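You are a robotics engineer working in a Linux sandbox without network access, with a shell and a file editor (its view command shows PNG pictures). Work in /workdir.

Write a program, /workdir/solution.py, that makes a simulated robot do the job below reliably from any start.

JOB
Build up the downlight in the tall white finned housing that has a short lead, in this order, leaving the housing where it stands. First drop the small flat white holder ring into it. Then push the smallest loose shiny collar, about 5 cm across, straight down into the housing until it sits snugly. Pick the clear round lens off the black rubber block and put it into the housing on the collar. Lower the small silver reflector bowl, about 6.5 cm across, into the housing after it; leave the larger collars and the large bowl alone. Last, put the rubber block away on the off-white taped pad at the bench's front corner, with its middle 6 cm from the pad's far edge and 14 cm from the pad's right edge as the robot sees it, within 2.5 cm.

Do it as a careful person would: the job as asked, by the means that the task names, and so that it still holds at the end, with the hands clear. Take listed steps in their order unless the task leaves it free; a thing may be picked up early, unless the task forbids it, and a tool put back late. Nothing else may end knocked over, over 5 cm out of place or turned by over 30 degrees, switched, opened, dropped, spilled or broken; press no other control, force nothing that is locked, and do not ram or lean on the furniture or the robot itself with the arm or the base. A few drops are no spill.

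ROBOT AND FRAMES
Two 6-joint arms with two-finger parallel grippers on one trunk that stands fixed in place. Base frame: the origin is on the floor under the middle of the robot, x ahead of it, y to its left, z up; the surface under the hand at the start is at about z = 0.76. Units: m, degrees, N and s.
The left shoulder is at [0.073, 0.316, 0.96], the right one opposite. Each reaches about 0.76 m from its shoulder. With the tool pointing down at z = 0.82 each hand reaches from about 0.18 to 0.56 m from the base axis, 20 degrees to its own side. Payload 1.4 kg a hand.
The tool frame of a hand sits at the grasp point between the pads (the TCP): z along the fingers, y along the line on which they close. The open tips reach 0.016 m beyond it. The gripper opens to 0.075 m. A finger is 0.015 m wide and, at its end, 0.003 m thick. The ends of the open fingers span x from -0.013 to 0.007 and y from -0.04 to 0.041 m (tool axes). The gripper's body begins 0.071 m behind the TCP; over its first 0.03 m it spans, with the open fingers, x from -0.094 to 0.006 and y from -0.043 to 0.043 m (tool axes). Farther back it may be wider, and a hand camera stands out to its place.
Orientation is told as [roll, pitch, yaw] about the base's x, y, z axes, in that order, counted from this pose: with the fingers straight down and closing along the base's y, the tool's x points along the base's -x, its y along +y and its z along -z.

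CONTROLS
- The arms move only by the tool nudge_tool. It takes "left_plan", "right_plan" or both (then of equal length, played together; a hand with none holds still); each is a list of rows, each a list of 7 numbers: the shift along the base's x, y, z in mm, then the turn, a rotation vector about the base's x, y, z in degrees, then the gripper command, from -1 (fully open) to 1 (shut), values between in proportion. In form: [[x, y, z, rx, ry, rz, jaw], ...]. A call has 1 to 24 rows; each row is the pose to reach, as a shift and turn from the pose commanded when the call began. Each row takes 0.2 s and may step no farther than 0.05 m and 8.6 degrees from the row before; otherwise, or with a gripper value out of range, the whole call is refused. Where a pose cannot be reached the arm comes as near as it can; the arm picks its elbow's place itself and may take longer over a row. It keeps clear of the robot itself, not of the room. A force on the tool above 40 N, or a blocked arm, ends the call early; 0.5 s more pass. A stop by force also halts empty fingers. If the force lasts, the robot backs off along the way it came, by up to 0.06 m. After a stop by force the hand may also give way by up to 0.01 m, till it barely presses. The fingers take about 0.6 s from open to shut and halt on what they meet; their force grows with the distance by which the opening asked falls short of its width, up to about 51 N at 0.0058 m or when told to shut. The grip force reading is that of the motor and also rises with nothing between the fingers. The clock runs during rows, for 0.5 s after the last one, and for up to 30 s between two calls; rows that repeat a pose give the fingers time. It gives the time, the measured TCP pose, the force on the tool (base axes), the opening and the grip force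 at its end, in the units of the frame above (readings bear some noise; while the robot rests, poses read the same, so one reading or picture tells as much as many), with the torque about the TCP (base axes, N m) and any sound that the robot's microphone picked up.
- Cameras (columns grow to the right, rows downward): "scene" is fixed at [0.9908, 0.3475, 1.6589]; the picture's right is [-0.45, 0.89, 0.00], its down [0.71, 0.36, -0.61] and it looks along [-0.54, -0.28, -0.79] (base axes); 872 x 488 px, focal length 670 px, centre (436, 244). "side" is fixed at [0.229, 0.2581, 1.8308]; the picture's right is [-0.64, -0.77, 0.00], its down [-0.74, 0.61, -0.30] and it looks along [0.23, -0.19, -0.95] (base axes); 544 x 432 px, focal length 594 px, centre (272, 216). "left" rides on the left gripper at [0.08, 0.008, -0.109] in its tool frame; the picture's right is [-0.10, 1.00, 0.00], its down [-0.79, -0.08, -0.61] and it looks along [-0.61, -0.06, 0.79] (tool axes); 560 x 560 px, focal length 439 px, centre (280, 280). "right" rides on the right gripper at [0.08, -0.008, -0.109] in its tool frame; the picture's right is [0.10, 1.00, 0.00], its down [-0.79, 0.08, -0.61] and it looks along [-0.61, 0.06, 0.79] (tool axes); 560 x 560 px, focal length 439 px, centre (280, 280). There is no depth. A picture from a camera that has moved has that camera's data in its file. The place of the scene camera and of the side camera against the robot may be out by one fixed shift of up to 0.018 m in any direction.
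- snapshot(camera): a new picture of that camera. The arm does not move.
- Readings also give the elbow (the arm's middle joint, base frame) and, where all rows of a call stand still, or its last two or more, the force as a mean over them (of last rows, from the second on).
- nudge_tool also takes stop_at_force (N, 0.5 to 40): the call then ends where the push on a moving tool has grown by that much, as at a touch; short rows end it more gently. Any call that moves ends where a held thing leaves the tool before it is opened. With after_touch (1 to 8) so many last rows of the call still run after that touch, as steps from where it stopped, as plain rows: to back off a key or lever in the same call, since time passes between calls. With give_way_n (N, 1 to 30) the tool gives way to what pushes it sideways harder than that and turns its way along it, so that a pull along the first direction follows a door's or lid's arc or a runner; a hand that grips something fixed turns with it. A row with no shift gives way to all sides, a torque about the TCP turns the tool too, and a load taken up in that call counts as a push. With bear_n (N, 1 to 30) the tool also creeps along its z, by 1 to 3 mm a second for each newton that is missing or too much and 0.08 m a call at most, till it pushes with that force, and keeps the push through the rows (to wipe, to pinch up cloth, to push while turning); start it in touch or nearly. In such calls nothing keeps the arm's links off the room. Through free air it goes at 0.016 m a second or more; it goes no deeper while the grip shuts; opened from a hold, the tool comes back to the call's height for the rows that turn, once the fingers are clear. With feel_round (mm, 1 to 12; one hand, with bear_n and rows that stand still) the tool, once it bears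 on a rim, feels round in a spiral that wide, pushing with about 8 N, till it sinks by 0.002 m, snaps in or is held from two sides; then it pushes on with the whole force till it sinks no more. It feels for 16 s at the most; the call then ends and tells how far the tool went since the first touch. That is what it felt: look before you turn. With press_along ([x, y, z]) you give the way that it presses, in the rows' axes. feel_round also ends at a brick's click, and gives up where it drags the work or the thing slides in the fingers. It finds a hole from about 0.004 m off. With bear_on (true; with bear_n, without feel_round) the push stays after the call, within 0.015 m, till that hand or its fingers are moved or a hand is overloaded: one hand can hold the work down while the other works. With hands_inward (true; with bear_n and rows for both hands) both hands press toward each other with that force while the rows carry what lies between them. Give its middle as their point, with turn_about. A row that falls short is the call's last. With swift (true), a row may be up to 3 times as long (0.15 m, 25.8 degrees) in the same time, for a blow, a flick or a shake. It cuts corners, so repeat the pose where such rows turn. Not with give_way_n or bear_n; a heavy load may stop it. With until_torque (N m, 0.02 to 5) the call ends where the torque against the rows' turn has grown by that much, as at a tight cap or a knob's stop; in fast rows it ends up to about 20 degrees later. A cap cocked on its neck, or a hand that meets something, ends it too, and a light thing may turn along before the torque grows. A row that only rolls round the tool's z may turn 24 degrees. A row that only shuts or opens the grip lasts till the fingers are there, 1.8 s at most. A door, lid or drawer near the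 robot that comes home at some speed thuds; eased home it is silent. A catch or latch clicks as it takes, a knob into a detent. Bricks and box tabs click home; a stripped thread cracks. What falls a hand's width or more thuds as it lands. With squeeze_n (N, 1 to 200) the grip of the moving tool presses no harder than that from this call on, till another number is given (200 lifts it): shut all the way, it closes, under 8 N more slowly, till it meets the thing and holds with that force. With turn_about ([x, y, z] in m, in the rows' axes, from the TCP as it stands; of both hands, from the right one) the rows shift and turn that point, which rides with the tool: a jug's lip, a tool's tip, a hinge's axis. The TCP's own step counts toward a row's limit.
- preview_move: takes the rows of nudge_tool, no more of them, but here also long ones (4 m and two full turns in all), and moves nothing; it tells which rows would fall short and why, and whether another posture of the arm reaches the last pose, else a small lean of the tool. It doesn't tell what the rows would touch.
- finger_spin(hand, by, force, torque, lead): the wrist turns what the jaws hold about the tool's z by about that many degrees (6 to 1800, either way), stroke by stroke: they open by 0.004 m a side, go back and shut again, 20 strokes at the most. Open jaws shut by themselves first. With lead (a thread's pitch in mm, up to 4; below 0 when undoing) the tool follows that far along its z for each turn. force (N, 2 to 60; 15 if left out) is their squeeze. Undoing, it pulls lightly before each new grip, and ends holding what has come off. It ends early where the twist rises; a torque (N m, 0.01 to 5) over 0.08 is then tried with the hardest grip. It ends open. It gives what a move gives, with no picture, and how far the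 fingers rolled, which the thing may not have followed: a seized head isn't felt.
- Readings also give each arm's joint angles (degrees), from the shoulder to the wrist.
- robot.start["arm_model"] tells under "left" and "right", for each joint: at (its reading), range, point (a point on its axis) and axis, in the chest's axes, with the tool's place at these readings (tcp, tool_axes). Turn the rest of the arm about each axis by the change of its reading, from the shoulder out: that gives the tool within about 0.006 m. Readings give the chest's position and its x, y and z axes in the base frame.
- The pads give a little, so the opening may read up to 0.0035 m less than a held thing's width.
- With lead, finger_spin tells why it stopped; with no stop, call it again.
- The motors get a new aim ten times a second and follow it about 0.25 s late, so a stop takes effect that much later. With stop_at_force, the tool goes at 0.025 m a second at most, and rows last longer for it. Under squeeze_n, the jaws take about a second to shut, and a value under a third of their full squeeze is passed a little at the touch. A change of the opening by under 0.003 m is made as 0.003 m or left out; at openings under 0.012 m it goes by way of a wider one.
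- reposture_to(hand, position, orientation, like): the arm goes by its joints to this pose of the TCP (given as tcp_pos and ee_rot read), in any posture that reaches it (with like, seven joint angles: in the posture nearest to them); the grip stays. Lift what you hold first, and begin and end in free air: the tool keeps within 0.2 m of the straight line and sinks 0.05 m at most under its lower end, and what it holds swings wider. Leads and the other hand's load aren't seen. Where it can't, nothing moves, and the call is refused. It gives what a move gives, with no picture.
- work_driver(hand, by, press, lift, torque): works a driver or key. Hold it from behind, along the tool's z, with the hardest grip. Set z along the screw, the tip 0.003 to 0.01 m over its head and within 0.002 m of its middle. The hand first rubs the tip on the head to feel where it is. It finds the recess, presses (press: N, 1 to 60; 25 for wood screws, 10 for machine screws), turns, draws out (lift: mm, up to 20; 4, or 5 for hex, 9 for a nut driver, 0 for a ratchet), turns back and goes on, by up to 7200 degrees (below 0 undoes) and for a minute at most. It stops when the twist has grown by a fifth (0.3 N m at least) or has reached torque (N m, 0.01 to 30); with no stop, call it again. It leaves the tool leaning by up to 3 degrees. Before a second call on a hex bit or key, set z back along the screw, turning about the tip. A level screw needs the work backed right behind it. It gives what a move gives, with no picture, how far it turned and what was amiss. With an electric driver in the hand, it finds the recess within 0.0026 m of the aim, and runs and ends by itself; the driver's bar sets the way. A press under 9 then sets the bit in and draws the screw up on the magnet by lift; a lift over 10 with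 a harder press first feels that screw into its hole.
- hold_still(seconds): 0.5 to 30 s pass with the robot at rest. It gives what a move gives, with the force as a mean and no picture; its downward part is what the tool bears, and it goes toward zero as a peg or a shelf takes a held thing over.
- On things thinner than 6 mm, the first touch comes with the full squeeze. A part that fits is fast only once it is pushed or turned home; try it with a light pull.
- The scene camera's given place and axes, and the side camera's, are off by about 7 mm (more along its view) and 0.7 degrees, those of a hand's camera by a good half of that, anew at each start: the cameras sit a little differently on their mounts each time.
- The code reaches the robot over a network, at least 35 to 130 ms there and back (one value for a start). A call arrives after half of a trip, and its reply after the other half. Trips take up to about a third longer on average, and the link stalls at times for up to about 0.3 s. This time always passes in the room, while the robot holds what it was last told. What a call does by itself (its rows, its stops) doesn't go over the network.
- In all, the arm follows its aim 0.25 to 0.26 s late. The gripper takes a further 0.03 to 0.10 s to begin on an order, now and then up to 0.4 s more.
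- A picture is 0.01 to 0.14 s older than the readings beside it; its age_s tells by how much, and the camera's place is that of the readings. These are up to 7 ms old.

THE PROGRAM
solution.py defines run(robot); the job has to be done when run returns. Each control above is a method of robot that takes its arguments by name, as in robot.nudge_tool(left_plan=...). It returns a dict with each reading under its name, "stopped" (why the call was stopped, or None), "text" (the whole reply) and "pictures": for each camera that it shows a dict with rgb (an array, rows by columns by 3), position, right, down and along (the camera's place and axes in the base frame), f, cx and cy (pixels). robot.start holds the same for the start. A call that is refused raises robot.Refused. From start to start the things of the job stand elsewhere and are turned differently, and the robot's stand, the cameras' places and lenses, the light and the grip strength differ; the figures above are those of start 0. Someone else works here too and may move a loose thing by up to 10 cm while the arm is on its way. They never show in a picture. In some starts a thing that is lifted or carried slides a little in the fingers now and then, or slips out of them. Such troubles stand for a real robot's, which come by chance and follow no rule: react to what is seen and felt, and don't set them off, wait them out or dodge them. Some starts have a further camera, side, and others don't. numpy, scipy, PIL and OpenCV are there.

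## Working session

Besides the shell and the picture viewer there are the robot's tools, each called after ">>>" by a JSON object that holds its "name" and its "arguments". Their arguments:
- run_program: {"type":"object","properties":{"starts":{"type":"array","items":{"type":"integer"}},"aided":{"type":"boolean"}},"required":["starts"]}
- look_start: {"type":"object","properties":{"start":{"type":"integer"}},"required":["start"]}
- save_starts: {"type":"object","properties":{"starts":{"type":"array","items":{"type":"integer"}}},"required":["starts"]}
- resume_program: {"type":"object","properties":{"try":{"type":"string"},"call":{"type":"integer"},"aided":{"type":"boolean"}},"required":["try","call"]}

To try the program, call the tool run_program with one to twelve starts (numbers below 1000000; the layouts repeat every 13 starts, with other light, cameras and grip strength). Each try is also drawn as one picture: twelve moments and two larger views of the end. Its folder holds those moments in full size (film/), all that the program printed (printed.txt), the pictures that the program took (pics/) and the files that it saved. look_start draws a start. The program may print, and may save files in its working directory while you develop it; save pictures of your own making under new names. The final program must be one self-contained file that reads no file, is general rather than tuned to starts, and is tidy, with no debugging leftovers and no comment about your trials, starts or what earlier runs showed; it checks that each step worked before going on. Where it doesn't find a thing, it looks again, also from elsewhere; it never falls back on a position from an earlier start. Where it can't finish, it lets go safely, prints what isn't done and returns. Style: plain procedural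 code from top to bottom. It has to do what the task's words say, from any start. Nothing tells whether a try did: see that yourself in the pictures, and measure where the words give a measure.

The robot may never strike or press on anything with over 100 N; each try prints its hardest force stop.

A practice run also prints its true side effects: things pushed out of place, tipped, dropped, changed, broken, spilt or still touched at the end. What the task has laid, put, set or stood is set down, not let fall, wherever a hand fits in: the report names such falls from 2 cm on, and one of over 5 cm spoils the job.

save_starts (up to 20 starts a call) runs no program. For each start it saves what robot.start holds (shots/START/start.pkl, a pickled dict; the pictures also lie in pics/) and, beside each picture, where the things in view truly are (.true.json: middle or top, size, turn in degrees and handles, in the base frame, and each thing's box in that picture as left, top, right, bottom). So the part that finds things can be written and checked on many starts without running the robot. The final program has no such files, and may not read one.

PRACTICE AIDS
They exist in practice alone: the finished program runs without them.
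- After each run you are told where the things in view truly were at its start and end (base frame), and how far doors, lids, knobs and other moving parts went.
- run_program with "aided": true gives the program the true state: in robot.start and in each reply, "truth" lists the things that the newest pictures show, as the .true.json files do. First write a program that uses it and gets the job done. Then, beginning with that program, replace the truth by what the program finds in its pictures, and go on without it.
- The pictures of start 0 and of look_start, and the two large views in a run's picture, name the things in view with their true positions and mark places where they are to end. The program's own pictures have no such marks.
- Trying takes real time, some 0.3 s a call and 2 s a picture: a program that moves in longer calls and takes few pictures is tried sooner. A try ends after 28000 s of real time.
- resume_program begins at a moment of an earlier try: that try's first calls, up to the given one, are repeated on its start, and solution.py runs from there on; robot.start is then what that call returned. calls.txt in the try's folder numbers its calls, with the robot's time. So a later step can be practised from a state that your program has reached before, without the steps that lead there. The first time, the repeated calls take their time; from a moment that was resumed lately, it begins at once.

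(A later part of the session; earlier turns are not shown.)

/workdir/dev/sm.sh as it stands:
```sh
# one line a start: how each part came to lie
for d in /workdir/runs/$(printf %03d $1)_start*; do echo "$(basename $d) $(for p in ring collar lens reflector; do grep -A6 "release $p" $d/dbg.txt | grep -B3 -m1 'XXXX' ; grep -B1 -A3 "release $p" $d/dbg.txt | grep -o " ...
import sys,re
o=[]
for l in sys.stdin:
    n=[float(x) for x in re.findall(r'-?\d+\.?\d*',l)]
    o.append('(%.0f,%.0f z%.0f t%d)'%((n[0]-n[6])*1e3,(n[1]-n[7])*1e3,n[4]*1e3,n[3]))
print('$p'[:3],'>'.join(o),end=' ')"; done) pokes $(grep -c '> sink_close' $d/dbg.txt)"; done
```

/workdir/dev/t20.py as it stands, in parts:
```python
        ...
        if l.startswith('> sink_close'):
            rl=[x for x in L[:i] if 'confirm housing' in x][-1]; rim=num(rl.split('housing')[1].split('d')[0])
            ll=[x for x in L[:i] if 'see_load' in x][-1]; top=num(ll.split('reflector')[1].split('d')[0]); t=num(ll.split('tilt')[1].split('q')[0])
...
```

>>> {"name": "run_program", "arguments": {"starts": [135,125,128,129,130,132,133,134,136,137,138,139], "aided": true}}

```text
start 135: the program ran to its end; ended at 201 s after 223 calls; force stops 0; side effects: none; picture: runs/067_start135/film.png
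truly, at the start (base frame, m): holder ring middle [0.516, 0.435, 0.762], turned -82.0 degrees; downlight housing middle [0.598, 0.131, 0.794], turned -64.0 degrees; reflector collar middle [0.41, 0.09, 0.774], turned -90.0 degrees; first housing mouth top [0.598, 0.131, 0.775], turned -56.0 degrees; lens middle [0.39, 0.19, 0.785], turned -90.0 degrees; reflector middle [0.43, 0.29, 0.776], turned -90.0 degrees; rubber block middle [0.39, 0.19, 0.772], turned -90.0 degrees; taped work pad top [0.384, -0.132, 0.762], turned -90.0 degrees; right driver bit middle [0.375, -0.255, 0.917], turned to -0.0 degrees (shut 0.0, open 360.0); right torque collar middle [0.375, -0.255, 0.971], turned to 60.0 degrees (shut 0.0, open 200.0); tape roll middle [0.499, -0.318, 0.786], turned -90.0 degrees; LED test bulb middle [0.417, -0.451, 0.69], turned 0.0 degrees; right start lever middle [0.388, -0.276, 1.057], turned to -0.0 degrees (shut 0.0, open 4.0); rail light plug middle [0.554, -0.461, 0.701], turned 180.0 degrees; electric screwdriver middle [0.376, -0.255, 1.085], turned -60.0 degrees; tissue paper middle [0.314, -0.165, 0.762], its own corners [[0.274, -0.146, 0.762], [0.295, -0.205, 0.762], [0.353, -0.183, 0.762], [0.332, -0.125, 0.762]], 100% lying open
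truly, at the end (base frame, m): downlight housing middle [0.597, 0.132, 0.794], turned -64.0 degrees; reflector collar middle [0.597, 0.133, 0.79], turned -76.0 degrees; first housing mouth top [0.597, 0.132, 0.775], turned -56.0 degrees; lens middle [0.599, 0.133, 0.805], turned -106.0 degrees; reflector middle [0.597, 0.132, 0.812], turned -106.0 degrees; rubber block middle [0.458, -0.148, 0.774], turned -138.0 degrees; taped work pad top [0.384, -0.132, 0.762], turned -90.0 degrees; right driver bit middle [0.375, -0.255, 0.917], turned to -0.0 degrees (shut 0.0, open 360.0); right torque collar middle [0.375, -0.255, 0.971], turned to 60.0 degrees (shut 0.0, open 200.0); tape roll middle [0.499, -0.318, 0.786], turned -90.0 degrees; LED test bulb middle [0.417, -0.451, 0.69], turned 0.0 degrees; right start lever middle [0.388, -0.276, 1.057], turned to -0.0 degrees (shut 0.0, open 4.0); rail light plug middle [0.554, -0.461, 0.701], turned 180.0 degrees; electric screwdriver middle [0.376, -0.255, 1.085], turned -60.0 degrees; tissue paper middle [0.314, -0.165, 0.762], its own corners [[0.274, -0.146, 0.762], [0.295, -0.205, 0.762], [0.353, -0.183, 0.762], [0.332, -0.125, 0.762]], 100% lying open; test lamp switch middle [0.61, -0.469, 0.703], turned to -11.0 degrees (shut -11.0, open 11.0)
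truly, parts that move: right driver bit turns from 0 (shut) to 360 (open) degrees: -0 at the start, -0 to -0 on the way, -0 at the end; right torque collar turns from 0 (shut) to 200 (open) degrees: 60 at the start, 60 to 60 on the way, 60 at the end; right start lever turns from 0 (shut) to 4 (open) degrees: -0 at the start, -0 to -0 on the way, -0 at the end; test lamp switch turns from -11 (shut) to 11 (open) degrees: -11 at the start, -11 to -11 on the way, -11 at the end
done
calls 223 pics 69 real 351 s cpu 20

start 125: the program ran to its end; ended at 197 s after 222 calls; force stops 0; side effects: none; picture: runs/067_start125/film.png
truly, at the start (base frame, m): holder ring middle [0.593, 0.202, 0.762], turned 20.0 degrees; downlight housing middle [0.572, 0.058, 0.794], turned 121.0 degrees; reflector collar middle [0.41, -0.01, 0.774], turned -90.0 degrees; first housing mouth top [0.572, 0.058, 0.775], turned 129.0 degrees; lens middle [0.39, 0.09, 0.785], turned -90.0 degrees; reflector middle [0.43, 0.19, 0.776], turned -90.0 degrees; rubber block middle [0.39, 0.09, 0.772], turned -90.0 degrees; taped work pad top [0.384, -0.232, 0.762], turned -90.0 degrees; right torque collar middle [0.375, -0.355, 0.971], turned to 60.0 degrees (shut 0.0, open 200.0); electric screwdriver middle [0.376, -0.355, 1.085], turned -60.0 degrees; right driver bit middle [0.374, -0.355, 0.917], turned to -0.0 degrees (shut 0.0, open 360.0); tissue paper middle [0.314, -0.265, 0.762], its own corners [[0.274, -0.246, 0.762], [0.295, -0.305, 0.762], [0.353, -0.283, 0.762], [0.332, -0.225, 0.762]], 100% lying open; tissue paper middle [0.36, 0.306, 0.762], its own corners [[0.351, 0.303, 0.764], [0.356, 0.297, 0.76], [0.369, 0.308, 0.76], [0.363, 0.315, 0.76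]], 100% lying open; right start lever middle [0.388, -0.376, 1.057], turned to -0.0 degrees (shut 0.0, open 4.0); large reflector collar middle [0.418, 0.652, 0.78], turned -22.0 degrees; small downlight housing middle [0.541, -0.219, 0.783], turned -90.0 degrees
truly, at the end (base frame, m): holder ring middle [0.571, 0.058, 0.778], turned 10.0 degrees; downlight housing middle [0.572, 0.058, 0.794], turned 121.0 degrees; reflector collar middle [0.57, 0.059, 0.79], turned -74.0 degrees; first housing mouth top [0.572, 0.058, 0.775], turned 129.0 degrees; lens middle [0.572, 0.059, 0.805], turned -117.0 degrees; reflector middle [0.572, 0.057, 0.812], turned -99.0 degrees; rubber block middle [0.447, -0.241, 0.774], turned -83.0 degrees; taped work pad top [0.384, -0.232, 0.762], turned -90.0 degrees; electric screwdriver middle [0.376, -0.355, 1.085], turned -60.0 degrees; right torque collar middle [0.375, -0.355, 0.971], turned to 60.0 degrees (shut 0.0, open 200.0); right start lever middle [0.388, -0.376, 1.057], turned to -0.0 degrees (shut 0.0, open 4.0); right driver bit middle [0.374, -0.355, 0.917], turned to -0.0 degrees (shut 0.0, open 360.0); tissue paper middle [0.314, -0.265, 0.762], its own corners [[0.274, -0.246, 0.762], [0.295, -0.305, 0.762], [0.353, -0.283, 0.762], [0.332, -0.225, 0.762]], 100% lying open; tissue paper middle [0.36, 0.306, 0.762], its own corners [[0.351, 0.303, 0.764], [0.356, 0.297, 0.76], [0.369, 0.308, 0.76], [0.363, 0.315, 0.76]], 100% lying open
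truly, parts that move: right torque collar turns from 0 (shut) to 200 (open) degrees: 60 at the start, 60 to 60 on the way, 60 at the end; right driver bit turns from 0 (shut) to 360 (open) degrees: -0 at the start, -0 to -0 on the way, -0 at the end; right start lever turns from 0 (shut) to 4 (open) degrees: -0 at the start, -0 to -0 on the way, -0 at the end
done
calls 222 pics 67 real 337 s cpu 19

start 128: the program ran to its end; ended at 197 s after 229 calls; force stops 0; side effects: none; picture: runs/067_start128/film.png
truly, at the start (base frame, m): holder ring middle [0.493, 0.3, 0.762], turned -178.0 degrees; downlight housing middle [0.543, 0.145, 0.794], turned 35.0 degrees; reflector collar middle [0.36, 0.04, 0.774], turned -90.0 degrees; first housing mouth top [0.543, 0.145, 0.775], turned 43.0 degrees; lens middle [0.34, 0.14, 0.785], turned -90.0 degrees; reflector middle [0.38, 0.24, 0.776], turned -90.0 degrees; rubber block middle [0.34, 0.14, 0.772], turned -90.0 degrees; taped work pad top [0.334, -0.182, 0.762], turned -90.0 degrees; right driver bit middle [0.325, -0.305, 0.917], turned to -0.0 degrees (shut 0.0, open 360.0); tape roll middle [0.449, -0.368, 0.786], turned -90.0 degrees; right torque collar middle [0.325, -0.305, 0.971], turned to 60.0 degrees (shut 0.0, open 200.0); right start lever middle [0.338, -0.326, 1.057], turned to -0.0 degrees (shut 0.0, open 4.0); LED test bulb middle [0.367, -0.501, 0.69], turned 0.0 degrees; rail light plug middle [0.504, -0.511, 0.701], turned 180.0 degrees; electric screwdriver middle [0.326, -0.305, 1.085], turned -60.0 degrees; tissue paper middle [0.264, -0.215, 0.762], its own corners [[0.224, -0.196, 0.762], [0.245, -0.255, 0.762], [0.303, -0.233, 0.762], [0.282, -0.175,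 0.762]], 100% lying open
truly, at the end (base frame, m): holder ring middle [0.544, 0.145, 0.778], turned 155.0 degrees; downlight housing middle [0.543, 0.145, 0.794], turned 35.0 degrees; reflector collar middle [0.542, 0.144, 0.79], turned -64.0 degrees; first housing mouth top [0.543, 0.145, 0.775], turned 43.0 degrees; lens middle [0.541, 0.145, 0.805], turned -106.0 degrees; reflector middle [0.543, 0.145, 0.812], turned -97.0 degrees; rubber block middle [0.411, -0.19, 0.774], turned -145.0 degrees; taped work pad top [0.334, -0.182, 0.762], turned -90.0 degrees; right driver bit middle [0.325, -0.305, 0.917], turned to -0.0 degrees (shut 0.0, open 360.0); tape roll middle [0.449, -0.368, 0.786], turned -90.0 degrees; right torque collar middle [0.325, -0.305, 0.971], turned to 60.0 degrees (shut 0.0, open 200.0); right start lever middle [0.338, -0.326, 1.057], turned to -0.0 degrees (shut 0.0, open 4.0); LED test bulb middle [0.367, -0.501, 0.69], turned 0.0 degrees; rail light plug middle [0.504, -0.511, 0.701], turned 180.0 degrees; electric screwdriver middle [0.326, -0.305, 1.085], turned -60.0 degrees; tissue paper middle [0.264, -0.215, 0.762], its own corners [[0.224, -0.196, 0.762], [0.245, -0.255, 0.762], [0.303, -0.233, 0.762], [0.282, -0.175, 0.762]], 100% lying open
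truly, parts that move: right driver bit turns from 0 (shut) to 360 (open) degrees: -0 at the start, -0 to -0 on the way, -0 at the end; right torque collar turns from 0 (shut) to 200 (open) degrees: 60 at the start, 60 to 60 on the way, 60 at the end; right start lever turns from 0 (shut) to 4 (open) degrees: -0 at the start, -0 to -0 on the way, -0 at the end
ring: the ring is not to be seen under the hand
done
calls 229 pics 70 real 342 s cpu 22

start 129: the program ran to its end; ended at 190 s after 226 calls; force stops 0; side effects: none; picture: runs/067_start129/film.png
truly, at the start (base frame, m): holder ring middle [0.437, 0.376, 0.762], turned 149.0 degrees; downlight housing middle [0.575, 0.148, 0.794], turned 71.0 degrees; reflector collar middle [0.41, 0.09, 0.774], turned -90.0 degrees; first housing mouth top [0.575, 0.148, 0.775], turned 79.0 degrees; lens middle [0.39, 0.19, 0.785], turned -90.0 degrees; reflector middle [0.43, 0.29, 0.776], turned -90.0 degrees; rubber block middle [0.39, 0.19, 0.772], turned -90.0 degrees; taped work pad top [0.384, -0.132, 0.762], turned -90.0 degrees; right driver bit middle [0.375, -0.255, 0.917], turned to -0.0 degrees (shut 0.0, open 360.0); right torque collar middle [0.375, -0.255, 0.971], turned to 60.0 degrees (shut 0.0, open 200.0); tape roll middle [0.499, -0.318, 0.786], turned -90.0 degrees; LED test bulb middle [0.417, -0.451, 0.69], turned 0.0 degrees; right start lever middle [0.388, -0.276, 1.057], turned to -0.0 degrees (shut 0.0, open 4.0); rail light plug middle [0.554, -0.461, 0.701], turned 180.0 degrees; electric screwdriver middle [0.376, -0.255, 1.085], turned -60.0 degrees; tissue paper middle [0.314, -0.165, 0.762], its own corners [[0.274, -0.146, 0.762], [0.295, -0.205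, 0.762], [0.353, -0.183, 0.762], [0.332, -0.125, 0.762]], 100% lying open
truly, at the end (base frame, m): downlight housing middle [0.575, 0.148, 0.794], turned 71.0 degrees; reflector collar middle [0.577, 0.148, 0.79], turned -75.0 degrees; first housing mouth top [0.575, 0.148, 0.775], turned 79.0 degrees; lens middle [0.577, 0.148, 0.805], turned -102.0 degrees; reflector middle [0.575, 0.148, 0.812], turned -105.0 degrees; rubber block middle [0.45, -0.147, 0.774], turned -136.0 degrees; taped work pad top [0.384, -0.132, 0.762], turned -90.0 degrees; right driver bit middle [0.375, -0.255, 0.917], turned to -0.0 degrees (shut 0.0, open 360.0); right torque collar middle [0.375, -0.255, 0.971], turned to 60.0 degrees (shut 0.0, open 200.0); tape roll middle [0.499, -0.318, 0.786], turned -90.0 degrees; LED test bulb middle [0.417, -0.451, 0.69], turned 0.0 degrees; right start lever middle [0.388, -0.276, 1.057], turned to -0.0 degrees (shut 0.0, open 4.0); rail light plug middle [0.554, -0.461, 0.701], turned 180.0 degrees; electric screwdriver middle [0.376, -0.255, 1.085], turned -60.0 degrees; tissue paper middle [0.314, -0.165, 0.762], its own corners [[0.274, -0.146, 0.762], [0.295, -0.205, 0.762], [0.353, -0.183, 0.762], [0.332, -0.125, 0.762]], 100% lying open; test lamp switch middle [0.61, -0.469, 0.703], turned to -11.0 degrees (shut -11.0, open 11.0)
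truly, parts that move: right driver bit turns from 0 (shut) to 360 (open) degrees: -0 at the start, -0 to -0 on the way, -0 at the end; right torque collar turns from 0 (shut) to 200 (open) degrees: 60 at the start, 60 to 60 on the way, 60 at the end; right start lever turns from 0 (shut) to 4 (open) degrees: -0 at the start, -0 to -0 on the way, -0 at the end; test lamp switch turns from -11 (shut) to 11 (open) degrees: -11 at the start, -11 to -11 on the way, -11 at the end
done
calls 226 pics 70 real 334 s cpu 20

start 130: the program ran to its end; ended at 188 s after 215 calls; force stops 0; side effects: none; picture: runs/067_start130/film.png
truly, at the start (base frame, m): holder ring middle [0.568, 0.358, 0.762], turned 149.0 degrees; downlight housing middle [0.655, 0.204, 0.794], turned -23.0 degrees; reflector collar middle [0.46, 0.14, 0.774], turned -90.0 degrees; first housing mouth top [0.655, 0.204, 0.775], turned -15.0 degrees; lens middle [0.44, 0.24, 0.785], turned -90.0 degrees; reflector middle [0.48, 0.34, 0.776], turned -90.0 degrees; rubber block middle [0.44, 0.24, 0.772], turned -90.0 degrees; taped work pad top [0.434, -0.082, 0.762], turned -90.0 degrees; right driver bit middle [0.425, -0.205, 0.917], turned to -0.0 degrees (shut 0.0, open 360.0); right torque collar middle [0.425, -0.205, 0.971], turned to 60.0 degrees (shut 0.0, open 200.0); tape roll middle [0.549, -0.268, 0.786], turned -90.0 degrees; right start lever middle [0.438, -0.226, 1.057], turned to -0.0 degrees (shut 0.0, open 4.0); tissue paper middle [0.364, -0.115, 0.762], its own corners [[0.324, -0.096, 0.762], [0.345, -0.155, 0.762], [0.403, -0.133, 0.762], [0.382, -0.075, 0.762]], 100% lying open; LED test bulb middle [0.467, -0.401, 0.69], turned 0.0 degrees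; electric screwdriver middle [0.426, -0.205, 1.085], turned -60.0 degrees; rail light plug middle [0.604, -0.411, 0.701], turned 180.0 degrees
truly, at the end (base frame, m): holder ring middle [0.656, 0.204, 0.778], turned 133.0 degrees; downlight housing middle [0.654, 0.204, 0.794], turned -22.0 degrees; reflector collar middle [0.658, 0.204, 0.79], turned -77.0 degrees; first housing mouth top [0.654, 0.204, 0.775], turned -14.0 degrees; lens middle [0.656, 0.204, 0.805], turned -98.0 degrees; reflector middle [0.655, 0.204, 0.812], turned -106.0 degrees; rubber block middle [0.507, -0.093, 0.774], turned -132.0 degrees; taped work pad top [0.434, -0.082, 0.762], turned -90.0 degrees; right driver bit middle [0.425, -0.205, 0.917], turned to -0.0 degrees (shut 0.0, open 360.0); right torque collar middle [0.425, -0.205, 0.971], turned to 60.0 degrees (shut 0.0, open 200.0); tape roll middle [0.549, -0.268, 0.786], turned -90.0 degrees; right start lever middle [0.438, -0.226, 1.057], turned to -0.0 degrees (shut 0.0, open 4.0); tissue paper middle [0.364, -0.115, 0.762], its own corners [[0.324, -0.096, 0.762], [0.345, -0.155, 0.762], [0.403, -0.133, 0.762], [0.382, -0.075, 0.762]], 100% lying open; LED test bulb middle [0.467, -0.401, 0.69], turned 0.0 degrees; electric screwdriver middle [0.426, -0.205, 1.085], turned -60.0 degrees; rail light plug middle [0.604, -0.411, 0.701], turned 180.0 degrees
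truly, parts that move: right driver bit turns from 0 (shut) to 360 (open) degrees: -0 at the start, -0 to -0 on the way, -0 at the end; right torque collar turns from 0 (shut) to 200 (open) degrees: 60 at the start, 60 to 60 on the way, 60 at the end; right start lever turns from 0 (shut) to 4 (open) degrees: -0 at the start, -0 to -0 on the way, -0 at the end; first housing left screw turns from 1800 (shut) to 0 (open) degrees: -0 at the start, -0 to -0 on the way, -0 at the end
done
calls 215 pics 67 real 334 s cpu 20

start 132: the program ran to its end; ended at 206 s after 225 calls; force stops 0; side effects: none; picture: runs/067_start132/film.png
truly, at the start (base frame, m): holder ring middle [0.56, 0.179, 0.762], turned 91.0 degrees; downlight housing middle [0.489, 0.065, 0.794], turned -85.0 degrees; reflector collar middle [0.36, 0.04, 0.774], turned -90.0 degrees; first housing mouth top [0.489, 0.065, 0.775], turned -77.0 degrees; lens middle [0.34, 0.14, 0.785], turned -90.0 degrees; reflector middle [0.38, 0.24, 0.776], turned -90.0 degrees; rubber block middle [0.34, 0.14, 0.772], turned -90.0 degrees; taped work pad top [0.334, -0.182, 0.762], turned -90.0 degrees; right torque collar middle [0.325, -0.305, 0.971], turned to 60.0 degrees (shut 0.0, open 200.0); electric screwdriver middle [0.326, -0.305, 1.085], turned -60.0 degrees; right driver bit middle [0.324, -0.305, 0.917], turned to -0.0 degrees (shut 0.0, open 360.0); right start lever middle [0.338, -0.326, 1.057], turned to -0.0 degrees (shut 0.0, open 4.0); right direction switch middle [0.304, -0.318, 1.143], slid to -0.0 (shut 0.0, open 0.01); tissue paper middle [0.31, 0.356, 0.762], its own corners [[0.301, 0.353, 0.764], [0.306, 0.347, 0.76], [0.319, 0.358, 0.76], [0.313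, 0.365, 0.76]], 100% lying open; tissue paper middle [0.264, -0.215, 0.762], its own corners [[0.224, -0.196, 0.762], [0.245, -0.255, 0.762], [0.303, -0.233, 0.762], [0.282, -0.175, 0.762]], 100% lying open; lead connector middle [0.403, 0.077, 0.763], turned -115.0 degrees
truly, at the end (base frame, m): holder ring middle [0.487, 0.068, 0.778], turned 94.0 degrees; downlight housing middle [0.488, 0.065, 0.794], turned -87.0 degrees; reflector collar middle [0.485, 0.068, 0.79], turned -78.0 degrees; first housing mouth top [0.488, 0.065, 0.775], turned -79.0 degrees; reflector middle [0.488, 0.065, 0.812], turned -108.0 degrees; rubber block middle [0.401, -0.191, 0.774], turned -144.0 degrees; taped work pad top [0.334, -0.182, 0.762], turned -90.0 degrees; right direction switch middle [0.304, -0.318, 1.143], slid to -0.0 (shut 0.0, open 0.01); electric screwdriver middle [0.326, -0.305, 1.085], turned -60.0 degrees; right start lever middle [0.338, -0.326, 1.057], turned to -0.0 degrees (shut 0.0, open 4.0); right torque collar middle [0.325, -0.305, 0.971], turned to 60.0 degrees (shut 0.0, open 200.0); right driver bit middle [0.324, -0.305, 0.917], turned to -0.0 degrees (shut 0.0, open 360.0); tissue paper middle [0.264, -0.215, 0.762], its own corners [[0.224, -0.196, 0.762], [0.245, -0.255, 0.762], [0.303, -0.233, 0.762], [0.282, -0.175, 0.762]], 100% lying open; tissue paper middle [0.31, 0.356, 0.762], its own corners [[0.301, 0.353, 0.764], [0.306, 0.347, 0.76], [0.319, 0.358, 0.76], [0.313, 0.365, 0.76]], 100% lying open; small downlight housing middle [0.491, -0.169, 0.783], turned -90.0 degrees; tape roll middle [0.449, -0.369, 0.786], turned -90.0 degrees
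truly, parts that move: right torque collar turns from 0 (shut) to 200 (open) degrees: 60 at the start, 60 to 60 on the way, 60 at the end; right driver bit turns from 0 (shut) to 360 (open) degrees: -0 at the start, -0 to -0 on the way, -0 at the end; right start lever turns from 0 (shut) to 4 (open) degrees: -0 at the start, -0 to -0 on the way, -0 at the end; right direction switch slides from 0 (shut) to 10 (open) mm: -0 at the start, -0 to -0 on the way, -0 at the end
done
calls 225 pics 68 real 360 s cpu 20

start 133: the program ran to its end; ended at 201 s after 222 calls; force stops 0; side effects: none; picture: runs/067_start133/film.png
truly, at the start (base frame, m): holder ring middle [0.587, 0.343, 0.762], turned 147.0 degrees; downlight housing middle [0.467, 0.103, 0.794], turned -89.0 degrees; reflector collar middle [0.36, 0.04, 0.774], turned -90.0 degrees; first housing mouth top [0.467, 0.103, 0.775], turned -81.0 degrees; lens middle [0.34, 0.14, 0.785], turned -90.0 degrees; reflector middle [0.38, 0.24, 0.776], turned -90.0 degrees; rubber block middle [0.34, 0.14, 0.772], turned -90.0 degrees; taped work pad top [0.334, -0.182, 0.762], turned -90.0 degrees; right torque collar middle [0.325, -0.305, 0.971], turned to 60.0 degrees (shut 0.0, open 200.0); electric screwdriver middle [0.326, -0.305, 1.085], turned -60.0 degrees; right driver bit middle [0.324, -0.305, 0.917], turned to -0.0 degrees (shut 0.0, open 360.0); right start lever middle [0.338, -0.326, 1.057], turned to -0.0 degrees (shut 0.0, open 4.0); tissue paper middle [0.264, -0.215, 0.762], its own corners [[0.224, -0.196, 0.762], [0.245, -0.255, 0.762], [0.303, -0.233, 0.762], [0.282, -0.175, 0.762]], 100% lying open; tissue paper middle [0.31, 0.356, 0.762], its own corners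 [[0.301, 0.353, 0.764], [0.306, 0.347, 0.76], [0.319, 0.358, 0.76], [0.313, 0.365, 0.76]], 100% lying open; lead connector middle [0.382, 0.12, 0.763], turned -119.0 degrees; downlight lead middle [0.418, 0.104, 0.764]
truly, at the end (base frame, m): downlight housing middle [0.467, 0.103, 0.794], turned -88.0 degrees; reflector collar middle [0.467, 0.104, 0.79], turned -73.0 degrees; first housing mouth top [0.467, 0.103, 0.775], turned -80.0 degrees; lens middle [0.47, 0.105, 0.805], turned -119.0 degrees; reflector middle [0.467, 0.103, 0.812], turned -105.0 degrees; rubber block middle [0.406, -0.198, 0.774], turned -149.0 degrees; taped work pad top [0.334, -0.182, 0.762], turned -90.0 degrees; electric screwdriver middle [0.326, -0.305, 1.085], turned -60.0 degrees; right start lever middle [0.338, -0.326, 1.057], turned to -0.0 degrees (shut 0.0, open 4.0); right torque collar middle [0.325, -0.305, 0.971], turned to 60.0 degrees (shut 0.0, open 200.0); right driver bit middle [0.324, -0.305, 0.917], turned to -0.0 degrees (shut 0.0, open 360.0); tissue paper middle [0.264, -0.215, 0.762], its own corners [[0.224, -0.196, 0.762], [0.245, -0.255, 0.762], [0.303, -0.233, 0.762], [0.282, -0.175, 0.762]], 100% lying open; tissue paper middle [0.31, 0.356, 0.762], its own corners [[0.301, 0.353, 0.764], [0.306, 0.347, 0.76], [0.319, 0.358, 0.76], [0.313, 0.365, 0.76]], 100% lying open; small downlight housing middle [0.491, -0.169, 0.783], turned -90.0 degrees; lead connector middle [0.382, 0.12, 0.763], turned -119.0 degrees
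truly, parts that move: right torque collar turns from 0 (shut) to 200 (open) degrees: 60 at the start, 60 to 60 on the way, 60 at the end; right driver bit turns from 0 (shut) to 360 (open) degrees: -0 at the start, -0 to -0 on the way, -0 at the end; right start lever turns from 0 (shut) to 4 (open) degrees: -0 at the start, -0 to -0 on the way, -0 at the end
done
calls 222 pics 66 real 343 s cpu 20

start 134: the program ran to its end; ended at 218 s after 231 calls; force stops 0; side effects: none; picture: runs/067_start134/film.png
truly, at the start (base frame, m): holder ring middle [0.552, 0.354, 0.762], turned -3.0 degrees; downlight housing middle [0.626, 0.158, 0.794], turned -125.0 degrees; reflector collar middle [0.41, 0.04, 0.774], turned -90.0 degrees; first housing mouth top [0.626, 0.158, 0.775], turned -117.0 degrees; lens middle [0.39, 0.14, 0.785], turned -90.0 degrees; reflector middle [0.43, 0.24, 0.776], turned -90.0 degrees; rubber block middle [0.39, 0.14, 0.772], turned -90.0 degrees; taped work pad top [0.384, -0.182, 0.762], turned -90.0 degrees; right driver bit middle [0.375, -0.305, 0.917], turned to -0.0 degrees (shut 0.0, open 360.0); right torque collar middle [0.375, -0.305, 0.971], turned to 60.0 degrees (shut 0.0, open 200.0); tape roll middle [0.499, -0.368, 0.786], turned -90.0 degrees; right start lever middle [0.388, -0.326, 1.057], turned to -0.0 degrees (shut 0.0, open 4.0); LED test bulb middle [0.417, -0.501, 0.69], turned 0.0 degrees; tissue paper middle [0.314, -0.215, 0.762], its own corners [[0.274, -0.196, 0.762], [0.295, -0.255, 0.762], [0.353, -0.233, 0.762], [0.332, -0.175, 0.762]], 100% lying open; electric screwdriver middle [0.376, -0.305, 1.085], turned -60.0 degrees; rail light plug middle [0.554, -0.511,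 0.701], turned 180.0 degrees
truly, at the end (base frame, m): holder ring middle [0.62, 0.159, 0.778], turned -27.0 degrees; downlight housing middle [0.625, 0.158, 0.794], turned -125.0 degrees; reflector collar middle [0.621, 0.159, 0.79], turned -68.0 degrees; first housing mouth top [0.625, 0.158, 0.775], turned -117.0 degrees; lens middle [0.624, 0.158, 0.805], turned -106.0 degrees; reflector middle [0.626, 0.158, 0.812], turned -95.0 degrees; rubber block middle [0.458, -0.2, 0.774], turned -145.0 degrees; taped work pad top [0.384, -0.182, 0.762], turned -90.0 degrees; right driver bit middle [0.375, -0.305, 0.917], turned to -0.0 degrees (shut 0.0, open 360.0); right torque collar middle [0.375, -0.305, 0.971], turned to 60.0 degrees (shut 0.0, open 200.0); tape roll middle [0.499, -0.368, 0.786], turned -90.0 degrees; right start lever middle [0.388, -0.326, 1.057], turned to -0.0 degrees (shut 0.0, open 4.0); LED test bulb middle [0.417, -0.501, 0.69], turned 0.0 degrees; tissue paper middle [0.314, -0.215, 0.762], its own corners [[0.274, -0.196, 0.762], [0.295, -0.255, 0.762], [0.353, -0.233, 0.762], [0.332, -0.175, 0.762]], 100% lying open; electric screwdriver middle [0.376, -0.305, 1.085], turned -60.0 degrees; rail light plug middle [0.554, -0.511, 0.701], turned 180.0 degrees
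truly, parts that move: right driver bit turns from 0 (shut) to 360 (open) degrees: -0 at the start, -0 to -0 on the way, -0 at the end; right torque collar turns from 0 (shut) to 200 (open) degrees: 60 at the start, 60 to 60 on the way, 60 at the end; right start lever turns from 0 (shut) to 4 (open) degrees: -0 at the start, -0 to -0 on the way, -0 at the end
done
calls 231 pics 72 real 378 s cpu 20

start 136: the program ran to its end; ended at 569 s after 717 calls; force stops 0; side effects: none; picture: runs/067_start136/film.png
truly, at the start (base frame, m): holder ring middle [0.515, 0.127, 0.762], turned 3.0 degrees; downlight housing middle [0.593, 0.011, 0.794], turned -10.0 degrees; reflector collar middle [0.41, -0.06, 0.774], turned -90.0 degrees; first housing mouth top [0.593, 0.011, 0.775], turned -2.0 degrees; lens middle [0.39, 0.04, 0.785], turned -90.0 degrees; reflector middle [0.43, 0.14, 0.776], turned -90.0 degrees; rubber block middle [0.39, 0.04, 0.772], turned -90.0 degrees; taped work pad top [0.384, -0.282, 0.762], turned -90.0 degrees; right torque collar middle [0.375, -0.405, 0.971], turned to 60.0 degrees (shut 0.0, open 200.0); electric screwdriver middle [0.376, -0.405, 1.085], turned -60.0 degrees; tissue paper middle [0.36, 0.256, 0.762], its own corners [[0.351, 0.253, 0.764], [0.356, 0.247, 0.76], [0.369, 0.258, 0.76], [0.363, 0.265, 0.76]], 100% lying open; right driver bit middle [0.374, -0.405, 0.917], turned to -0.0 degrees (shut 0.0, open 360.0); right start lever middle [0.388, -0.426, 1.057], turned to -0.0 degrees (shut 0.0, open 4.0); tissue paper middle [0.313, -0.315, 0.762], its own corners [[0.274, -0.296, 0.762], [0.295, -0.355, 0.762], [0.353, -0.333, 0.762], [0.332, -0.275, 0.762]], 100% lying open; small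 downlight housing middle [0.541, -0.269, 0.783], turned -90.0 degrees; lead connector middle [0.559, -0.069, 0.763], turned -40.0 degrees
truly, at the end (base frame, m): holder ring middle [0.593, 0.011, 0.778], turned -8.0 degrees; downlight housing middle [0.593, 0.011, 0.794], turned -11.0 degrees; reflector collar middle [0.591, 0.012, 0.79], turned -72.0 degrees; first housing mouth top [0.593, 0.011, 0.775], turned -3.0 degrees; lens middle [0.608, 0.012, 0.8], turned -104.0 degrees; reflector middle [0.43, 0.14, 0.776], turned -90.0 degrees; rubber block middle [0.39, 0.04, 0.772], turned -90.0 degrees; taped work pad top [0.384, -0.282, 0.762], turned -90.0 degrees; tissue paper middle [0.36, 0.256, 0.762], its own corners [[0.351, 0.253, 0.764], [0.356, 0.247, 0.76], [0.369, 0.258, 0.76], [0.363, 0.265, 0.76]], 100% lying open; electric screwdriver middle [0.376, -0.405, 1.085], turned -60.0 degrees; right start lever middle [0.388, -0.426, 1.057], turned to -0.0 degrees (shut 0.0, open 4.0); right torque collar middle [0.375, -0.405, 0.971], turned to 60.0 degrees (shut 0.0, open 200.0); downlight lead middle [0.581, -0.037, 0.764]; lead connector middle [0.559, -0.069, 0.763], turned -40.0 degrees; right driver bit middle [0.374, -0.405, 0.917], turned to -0.0 degrees (shut 0.0, open 360.0); large reflector collar middle [0.562, 0.483, 0.78], turned -28.0 degrees
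truly, parts that move: right torque collar turns from 0 (shut) to 200 (open) degrees: 60 at the start, 60 to 60 on the way, 60 at the end; right driver bit turns from 0 (shut) to 360 (open) degrees: -0 at the start, -0 to -0 on the way, -0 at the end; right start lever turns from 0 (shut) to 4 (open) degrees: -0 at the start, -0 to -0 on the way, -0 at the end; first housing left screw turns from 1800 (shut) to 0 (open) degrees: -0 at the start, -0 to -0 on the way, -0 at the end
lens: it found no way there; nothing moved
lens: it found no way there; nothing moved
lens: it found no way there; nothing moved
lens: it found no way there; nothing moved
lens: it found no way there; nothing moved
not done: lens, reflector, block
calls 717 pics 288 real 856 s cpu 104

start 137: the program ran to its end; ended at 213 s after 233 calls; force stops 0; side effects: none; picture: runs/067_start137/film.png
truly, at the start (base frame, m): holder ring middle [0.6, 0.202, 0.762], turned -92.0 degrees; downlight housing middle [0.597, 0.033, 0.794], turned 115.0 degrees; reflector collar middle [0.41, -0.01, 0.774], turned -90.0 degrees; first housing mouth top [0.597, 0.033, 0.775], turned 123.0 degrees; lens middle [0.39, 0.09, 0.785], turned -90.0 degrees; reflector middle [0.43, 0.19, 0.776], turned -90.0 degrees; rubber block middle [0.39, 0.09, 0.772], turned -90.0 degrees; taped work pad top [0.384, -0.232, 0.762], turned -90.0 degrees; right torque collar middle [0.375, -0.355, 0.971], turned to 60.0 degrees (shut 0.0, open 200.0); electric screwdriver middle [0.376, -0.355, 1.085], turned -60.0 degrees; right driver bit middle [0.374, -0.355, 0.917], turned to -0.0 degrees (shut 0.0, open 360.0); tissue paper middle [0.36, 0.306, 0.762], its own corners [[0.351, 0.303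, 0.764], [0.356, 0.297, 0.76], [0.369, 0.308, 0.76], [0.363, 0.315, 0.76]], 100% lying open; tissue paper middle [0.314, -0.265, 0.762], its own corners [[0.274, -0.246, 0.762], [0.295, -0.305, 0.762], [0.353, -0.283, 0.762], [0.332, -0.225, 0.762]], 100% lying open; right start lever middle [0.388, -0.376, 1.057], turned to -0.0 degrees (shut 0.0, open 4.0); large reflector collar middle [0.418, 0.652, 0.78], turned -22.0 degrees; small downlight housing middle [0.541, -0.219, 0.783], turned -90.0 degrees
truly, at the end (base frame, m): holder ring middle [0.596, 0.034, 0.778], turned -90.0 degrees; downlight housing middle [0.597, 0.033, 0.794], turned 116.0 degrees; reflector collar middle [0.595, 0.035, 0.79], turned -74.0 degrees; first housing mouth top [0.597, 0.033, 0.775], turned 124.0 degrees; lens middle [0.597, 0.034, 0.805], turned -114.0 degrees; reflector middle [0.597, 0.033, 0.812], turned -102.0 degrees; rubber block middle [0.447, -0.242, 0.774], turned -83.0 degrees; taped work pad top [0.384, -0.232, 0.762], turned -90.0 degrees; electric screwdriver middle [0.376, -0.355, 1.085], turned -60.0 degrees; right torque collar middle [0.375, -0.355, 0.971], turned to 60.0 degrees (shut 0.0, open 200.0); right start lever middle [0.388, -0.376, 1.057], turned to -0.0 degrees (shut 0.0, open 4.0); right driver bit middle [0.374, -0.355, 0.917], turned to -0.0 degrees (shut 0.0, open 360.0); tissue paper middle [0.314, -0.265, 0.762], its own corners [[0.274, -0.246, 0.762], [0.295, -0.305, 0.762], [0.353, -0.283, 0.762], [0.332, -0.225, 0.762]], 100% lying open; tissue paper middle [0.36, 0.306, 0.762], its own corners [[0.351, 0.303, 0.764], [0.356, 0.297, 0.76], [0.369, 0.308, 0.76], [0.363, 0.315, 0.76]], 100% lying open
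truly, parts that move: right torque collar turns from 0 (shut) to 200 (open) degrees: 60 at the start, 60 to 60 on the way, 60 at the end; right driver bit turns from 0 (shut) to 360 (open) degrees: -0 at the start, -0 to -0 on the way, -0 at the end; right start lever turns from 0 (shut) to 4 (open) degrees: -0 at the start, -0 to -0 on the way, -0 at the end; first housing right screw turns from 1800 (shut) to 0 (open) degrees: -0 at the start, -0 to -0 on the way, -0 at the end
done
calls 233 pics 72 real 377 s cpu 21

start 138: the program ran to its end; ended at 195 s after 236 calls; force stops 0; side effects: none; picture: runs/067_start138/film.png
truly, at the start (base frame, m): holder ring middle [0.593, 0.202, 0.762], turned 20.0 degrees; downlight housing middle [0.572, 0.058, 0.794], turned 121.0 degrees; reflector collar middle [0.41, -0.01, 0.774], turned -90.0 degrees; first housing mouth top [0.572, 0.058, 0.775], turned 129.0 degrees; lens middle [0.39, 0.09, 0.785], turned -90.0 degrees; reflector middle [0.43, 0.19, 0.776], turned -90.0 degrees; rubber block middle [0.39, 0.09, 0.772], turned -90.0 degrees; taped work pad top [0.384, -0.232, 0.762], turned -90.0 degrees; right torque collar middle [0.375, -0.355, 0.971], turned to 60.0 degrees (shut 0.0, open 200.0); electric screwdriver middle [0.376, -0.355, 1.085], turned -60.0 degrees; right driver bit middle [0.374, -0.355, 0.917], turned to -0.0 degrees (shut 0.0, open 360.0); tissue paper middle [0.314, -0.265, 0.762], its own corners [[0.274, -0.246, 0.762], [0.295, -0.305, 0.762], [0.353, -0.283, 0.762], [0.332, -0.225, 0.762]], 100% lying open; tissue paper middle [0.36, 0.306, 0.762], its own corners [[0.351, 0.303, 0.764], [0.356, 0.297, 0.76], [0.369, 0.308, 0.76], [0.363, 0.315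, 0.76]], 100% lying open; right start lever middle [0.388, -0.376, 1.057], turned to -0.0 degrees (shut 0.0, open 4.0); large reflector collar middle [0.418, 0.652, 0.78], turned -22.0 degrees; small downlight housing middle [0.541, -0.219, 0.783], turned -90.0 degrees
truly, at the end (base frame, m): holder ring middle [0.572, 0.059, 0.778], turned 10.0 degrees; downlight housing middle [0.572, 0.058, 0.794], turned 121.0 degrees; reflector collar middle [0.573, 0.058, 0.79], turned -72.0 degrees; first housing mouth top [0.572, 0.058, 0.775], turned 129.0 degrees; lens middle [0.572, 0.057, 0.805], turned -116.0 degrees; reflector middle [0.572, 0.058, 0.812], turned -100.0 degrees; rubber block middle [0.451, -0.244, 0.774], turned -84.0 degrees; taped work pad top [0.384, -0.232, 0.762], turned -90.0 degrees; electric screwdriver middle [0.376, -0.355, 1.085], turned -60.0 degrees; right torque collar middle [0.375, -0.355, 0.971], turned to 60.0 degrees (shut 0.0, open 200.0); right start lever middle [0.388, -0.376, 1.057], turned to -0.0 degrees (shut 0.0, open 4.0); right driver bit middle [0.374, -0.355, 0.917], turned to -0.0 degrees (shut 0.0, open 360.0); tissue paper middle [0.314, -0.265, 0.762], its own corners [[0.274, -0.246, 0.762], [0.295, -0.305, 0.762], [0.353, -0.283, 0.762], [0.332, -0.225, 0.762]], 100% lying open; tissue paper middle [0.36, 0.306, 0.762], its own corners [[0.351, 0.303, 0.764], [0.356, 0.297, 0.76], [0.369, 0.308, 0.76], [0.363, 0.315, 0.76]], 100% lying open
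truly, parts that move: right torque collar turns from 0 (shut) to 200 (open) degrees: 60 at the start, 60 to 60 on the way, 60 at the end; right driver bit turns from 0 (shut) to 360 (open) degrees: -0 at the start, -0 to -0 on the way, -0 at the end; right start lever turns from 0 (shut) to 4 (open) degrees: -0 at the start, -0 to -0 on the way, -0 at the end
done
calls 236 pics 75 real 341 s cpu 20

start 139: the program ran to its end; ended at 209 s after 221 calls; force stops 0; side effects: none; picture: runs/067_start139/film.png
truly, at the start (base frame, m): holder ring middle [0.62, 0.364, 0.762], turned 21.0 degrees; downlight housing middle [0.62, 0.203, 0.794], turned -34.0 degrees; reflector collar middle [0.41, 0.09, 0.774], turned -90.0 degrees; first housing mouth top [0.62, 0.203, 0.775], turned -26.0 degrees; lens middle [0.39, 0.19, 0.785], turned -90.0 degrees; reflector middle [0.43, 0.29, 0.776], turned -90.0 degrees; rubber block middle [0.39, 0.19, 0.772], turned -90.0 degrees; taped work pad top [0.384, -0.132, 0.762], turned -90.0 degrees; right driver bit middle [0.375, -0.255, 0.917], turned to -0.0 degrees (shut 0.0, open 360.0); right torque collar middle [0.375, -0.255, 0.971], turned to 60.0 degrees (shut 0.0, open 200.0); tape roll middle [0.499, -0.318, 0.786], turned -90.0 degrees; LED test bulb middle [0.417, -0.451, 0.69], turned 0.0 degrees; right start lever middle [0.388, -0.276, 1.057], turned to -0.0 degrees (shut 0.0, open 4.0); rail light plug middle [0.554, -0.461, 0.701], turned 180.0 degrees; electric screwdriver middle [0.376, -0.255, 1.085], turned -60.0 degrees; tissue paper middle [0.314, -0.165, 0.762], its own corners [[0.274, -0.146, 0.762], [0.295, -0.205, 0.762], [0.353, -0.183, 0.762], [0.332, -0.125, 0.762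]], 100% lying open
truly, at the end (base frame, m): downlight housing middle [0.619, 0.203, 0.794], turned -35.0 degrees; reflector collar middle [0.62, 0.206, 0.79], turned -69.0 degrees; first housing mouth top [0.619, 0.203, 0.775], turned -27.0 degrees; reflector middle [0.619, 0.204, 0.812], turned -98.0 degrees; rubber block middle [0.457, -0.141, 0.774], turned -138.0 degrees; taped work pad top [0.384, -0.132, 0.762], turned -90.0 degrees; right driver bit middle [0.375, -0.255, 0.917], turned to -0.0 degrees (shut 0.0, open 360.0); right torque collar middle [0.375, -0.255, 0.971], turned to 60.0 degrees (shut 0.0, open 200.0); tape roll middle [0.499, -0.318, 0.786], turned -90.0 degrees; LED test bulb middle [0.417, -0.451, 0.69], turned 0.0 degrees; right start lever middle [0.388, -0.276, 1.057], turned to -0.0 degrees (shut 0.0, open 4.0); rail light plug middle [0.554, -0.461, 0.701], turned 180.0 degrees; electric screwdriver middle [0.376, -0.255, 1.085], turned -60.0 degrees; tissue paper middle [0.314, -0.165, 0.762], its own corners [[0.274, -0.146, 0.762], [0.295, -0.205, 0.762], [0.353, -0.183, 0.762], [0.332, -0.125, 0.762]], 100% lying open; test lamp switch middle [0.61, -0.469, 0.703], turned to -11.0 degrees (shut -11.0, open 11.0); screwdriver mains switch middle [0.63, -0.469, 0.701], turned to 11.0 degrees (shut -11.0, open 11.0)
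truly, parts that move: right driver bit turns from 0 (shut) to 360 (open) degrees: -0 at the start, -0 to -0 on the way, -0 at the end; right torque collar turns from 0 (shut) to 200 (open) degrees: 60 at the start, 60 to 60 on the way, 60 at the end; right start lever turns from 0 (shut) to 4 (open) degrees: -0 at the start, -0 to -0 on the way, -0 at the end; test lamp switch turns from -11 (shut) to 11 (open) degrees: -11 at the start, -11 to -11 on the way, -11 at the end; screwdriver mains switch turns from -11 (shut) to 11 (open) degrees: 11 at the start, 11 to 11 on the way, 11 at the end
done
calls 221 pics 68 real 370 s cpu 21
```

```bash
cd /workdir && awk '/> put_in \[.lens/{c=1} c&&/> locate/{exit} c' runs/067_start136/dbg.txt | sed 's/^ *//; s/  */ /g; s/\[ /[/g; s/ H \[[0-9 -]*\] t0//; s/ err .*//; s/ F \[[^]]*\]//; s/confirm housing/rim/' | cut -c1-135 | head -50; sh dev/sm.sh 67 2>/dev/null | cut -c1-200 | head -30
```

```text
> put_in ['lens'] t=94.2 call=111
> line_up [0.0025] t=94.2 call=111
. 112 move<rise tip [387.4 29.2 878.3] gap 43.4/15 len-H [-202 27] bot 873 t0
. 113 travel<line_up tip [455.4 20. 877.7] gap 43.4/15 len-H [-134 16] bot 872 t1
. 114 travel<line_up tip [523. 11.9 875.7] gap 43.4/15 len-H [-66 6] bot 870 t0
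. 115 move<travel tip [590.3 3. 868.7] gap 43.4/15 len-H [-1 -4] bot 862 t0
. 116 move<travel tip [590.6 1.7 849.5] gap 43.4/14 len-H [0 -4] bot 842 t0
[38] see_load lens [588.2 2.4 856.1] d [-0.1 -0.1 -1. ] tilt [0.7 0.1] q 0.71
[39] rim [590. 5.2 837.3] d [0.5 2.2 0.9] tilt [0.9 0.3] q 0.94
. 118 trim<line_up tip [591.4 4.1 834.3] gap 43.4/15 len-H [1 -2] bot 828 t1
[40] see_load lens [589. 4.9 840.9] d [0. 0. 0.] tilt [0.8 0. ] q 0.81
[41] rim [590.3 5. 835.7] d [0.1 0.2 -1.6] tilt [0.2 0.1] q 0.94
. 120 trim<line_up tip [592.7 4.1 836.8] gap 43.4/15 len-H [2 -1] bot 828 t1
[42] see_load lens [590.2 4.8 843.3] d [0. 0. 0.] tilt [0.6 -0.5] q 0.72
[43] rim [590.7 4.8 837.6] d [0.4 -0.1 1.9] tilt [-0.1 -0.1] q 0.94
. 122 trim<line_up tip [592.6 4.2 836.7] gap 43.4/15 len-H [2 -1] bot 829 t1
[44] see_load lens [589.9 4.5 844.4] d [-0.2 -0.4 1.2] tilt [1.2 -1.1] q 0.72
[45] rim [590.2 3.8 838. ] d [-0.5 -1. 0.5] tilt [-0. -0.1] q 0.94
> sink_loose [] t=102.4 call=123
. 124 move<sink_loose tip [592.7 3.7 822.2] gap 43.4/15 len-H [3 -2] bot 815 t1
[46] rim [590.5 4.5 836.5] d [0.3 0.7 -1.5] tilt [0. 0.1] q 0.85
. 126 trim<sink_loose tip [591.6 6.1 819.3] gap 43.4/15 len-H [2 1] bot 813 t2
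[47] rim [590.1 4.4 836.2] d [-0.4 -0.1 -0.4] tilt [0. 0.] q 0.81
. 128 trim<sink_loose tip [592.4 6.5 819.8] gap 43.4/15 len-H [2 1] bot 813 t1
[48] rim [590.1 4.8 836. ] d [-0. 0.3 -0.1] tilt [-0.1 0. ] q 0.83
> touch_down [np.float64(0.8184197810078899)] t=105.4 call=129
. 130 trim<touch_down tip [593.7 5.3 818.2] gap 43.4/15 len-H [4 0] bot 812 t1
< tip [593.7 5.3 818.2] gap 43.4 None
release lens top [591. 5.6 825.9] off [-2.7 0.3 7.7]
TRUE [('lens', [0.597, 0.011, 0.814], 1, [0.812, 0.816]), ('housing', [0.593, 0.011, 0.794], 0, [0.76, 0.828])]
. 131 gap>47.0 tip [593.6 5.5 817.9] gap 46.6/0 len-H [15 1] bot 781 t38
TRUE [('lens', [0.608, 0.012, 0.8], 38, [0.781, 0.818]), ('housing', [0.593, 0.011, 0.794], 0, [0.76, 0.828])]
. 132 move<rise tip [591.7 7.1 848.5] gap 46.6/0 len-H [15 1] bot 781 t38
> look_inside ['lens'] t=108.6 call=132
. 133 move<rise tip [591.3 6.8 872.4] gap 46.6/0 len-H [15 1] bot 781 t38
. 134 move<travel tip [615.8 13.4 936.1] gap 46.6/0 len-H [15 1] bot 781 t38
[49] look_inside housing [594.6 8.4 840.1] d [4.5 3.6 4. ] tilt [-0.2 0.1] q 0.89
[50] look_inside lens [590.7 5. 825.1] d [-3.8 -3.3 6. ] tilt [1.8 0.6] q 0.35
< tip [615.8 13.4 936.1] gap 46.6 None
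067_start125 rin (0,0 z805 t0)>(-1,0 z776 t0) col (-1,2 z811 t0)>(-1,2 z776 t0) len (1,2 z804 t1)>(0,2 z804 t0) ref (0,-1 z795 t1)>(0,-1 z795 t0)  pokes 1
067_start128 rin (2,0 z804 t3)>(1,0 z776 t0) col (0,0 z808 t3)>(0,-1 z776 t0) len (-1,0 z804 t3)>(-2,0 z804 t0) ref (0,0 z795 t1)>(0,0 z795 t1)  pokes 1
067_start129 rin (2,0 z800 t3)>(3,0 z776 t0) col (2,0 z805 t0)>(2,0 z776 t0) len (2,0 z804 t1)>(2,0 z804 t0) ref (0,0 z795 t1)  pokes 1
067_start130 rin (2,-1 z799 t6)>(2,0 z776 t0) col (1,0 z806 t1)>(3,0 z776 t0) len (2,-1 z806 t1)>(2,0 z804 t0) ref (1,0 z795 t1)>(1,0 z795 t1)  pokes 1
067_start132 rin (-1,2 z803 t2)>(-1,2 z776 t0) col (-2,3 z811 t2)>(-3,3 z776 t0) len (-2,2 z804 t3)>(-2,2 z804 t0) ref (0,0 z795 t1)  pokes 1
067_start133 rin (0,2 z803 t3)>(0,2 z776 t0) col (0,1 z813 t2)>(1,1 z776 t0) len (4,1 z808 t1)>(5,1 z804 t0) ref (0,0 z795 t1)>(0,0 z795 t1)  pokes 1
067_start134 rin (-5,2 z804 t2)>(-5,1 z776 t0) col (-7,2 z806 t3)>(-4,2 z776 t0) len (-2,1 z806 t1)>(-2,1 z804 t0) ref (1,0 z794 t1)>(1,0 z794 t1)  pokes 1
067_start135 rin (1,1 z806 t3)>(1,0 z776 t0) col (0,0 z806 t1)>(0,1 z776 t0) len (2,1 z807 t1)>(2,1 z804 t1) ref (0,0 z795 t1)>(0,0 z795 t1)  pokes 1
067_start136 rin (-1,0 z804 t2)>(0,-1 z776 t0) col (0,0 z805 t1)>(-1,1 z776 t0) len (4,0 z812 t1)>(15,1 z781 t38) ref   pokes 0
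067_start137 rin (-2,0 z802 t2)>(0,0 z776 t1) col (-2,2 z814 t0)>(-2,2 z776 t0) len (0,3 z810 t2)>(1,1 z804 t0) ref (0,0 z796 t0)>(0,0 z795 t0)  pokes 1
067_start138 rin (1,0 z802 t0)>(0,0 z776 t0) col (1,0 z811 t1)>(2,0 z776 t0) len (1,-1 z806 t1)>(1,-1 z804 t0) ref (0,0 z795 t1)  pokes 1
067_start139 rin (0,0 z803 t2)>(-1,1 z776 t0) col (-1,2 z809 t1)>(0,3 z776 t0) len (0,2 z807 t1)>(0,2 z804 t0) ref (0,1 z795 t1)>(0,1 z795 t1)  pokes 1
```

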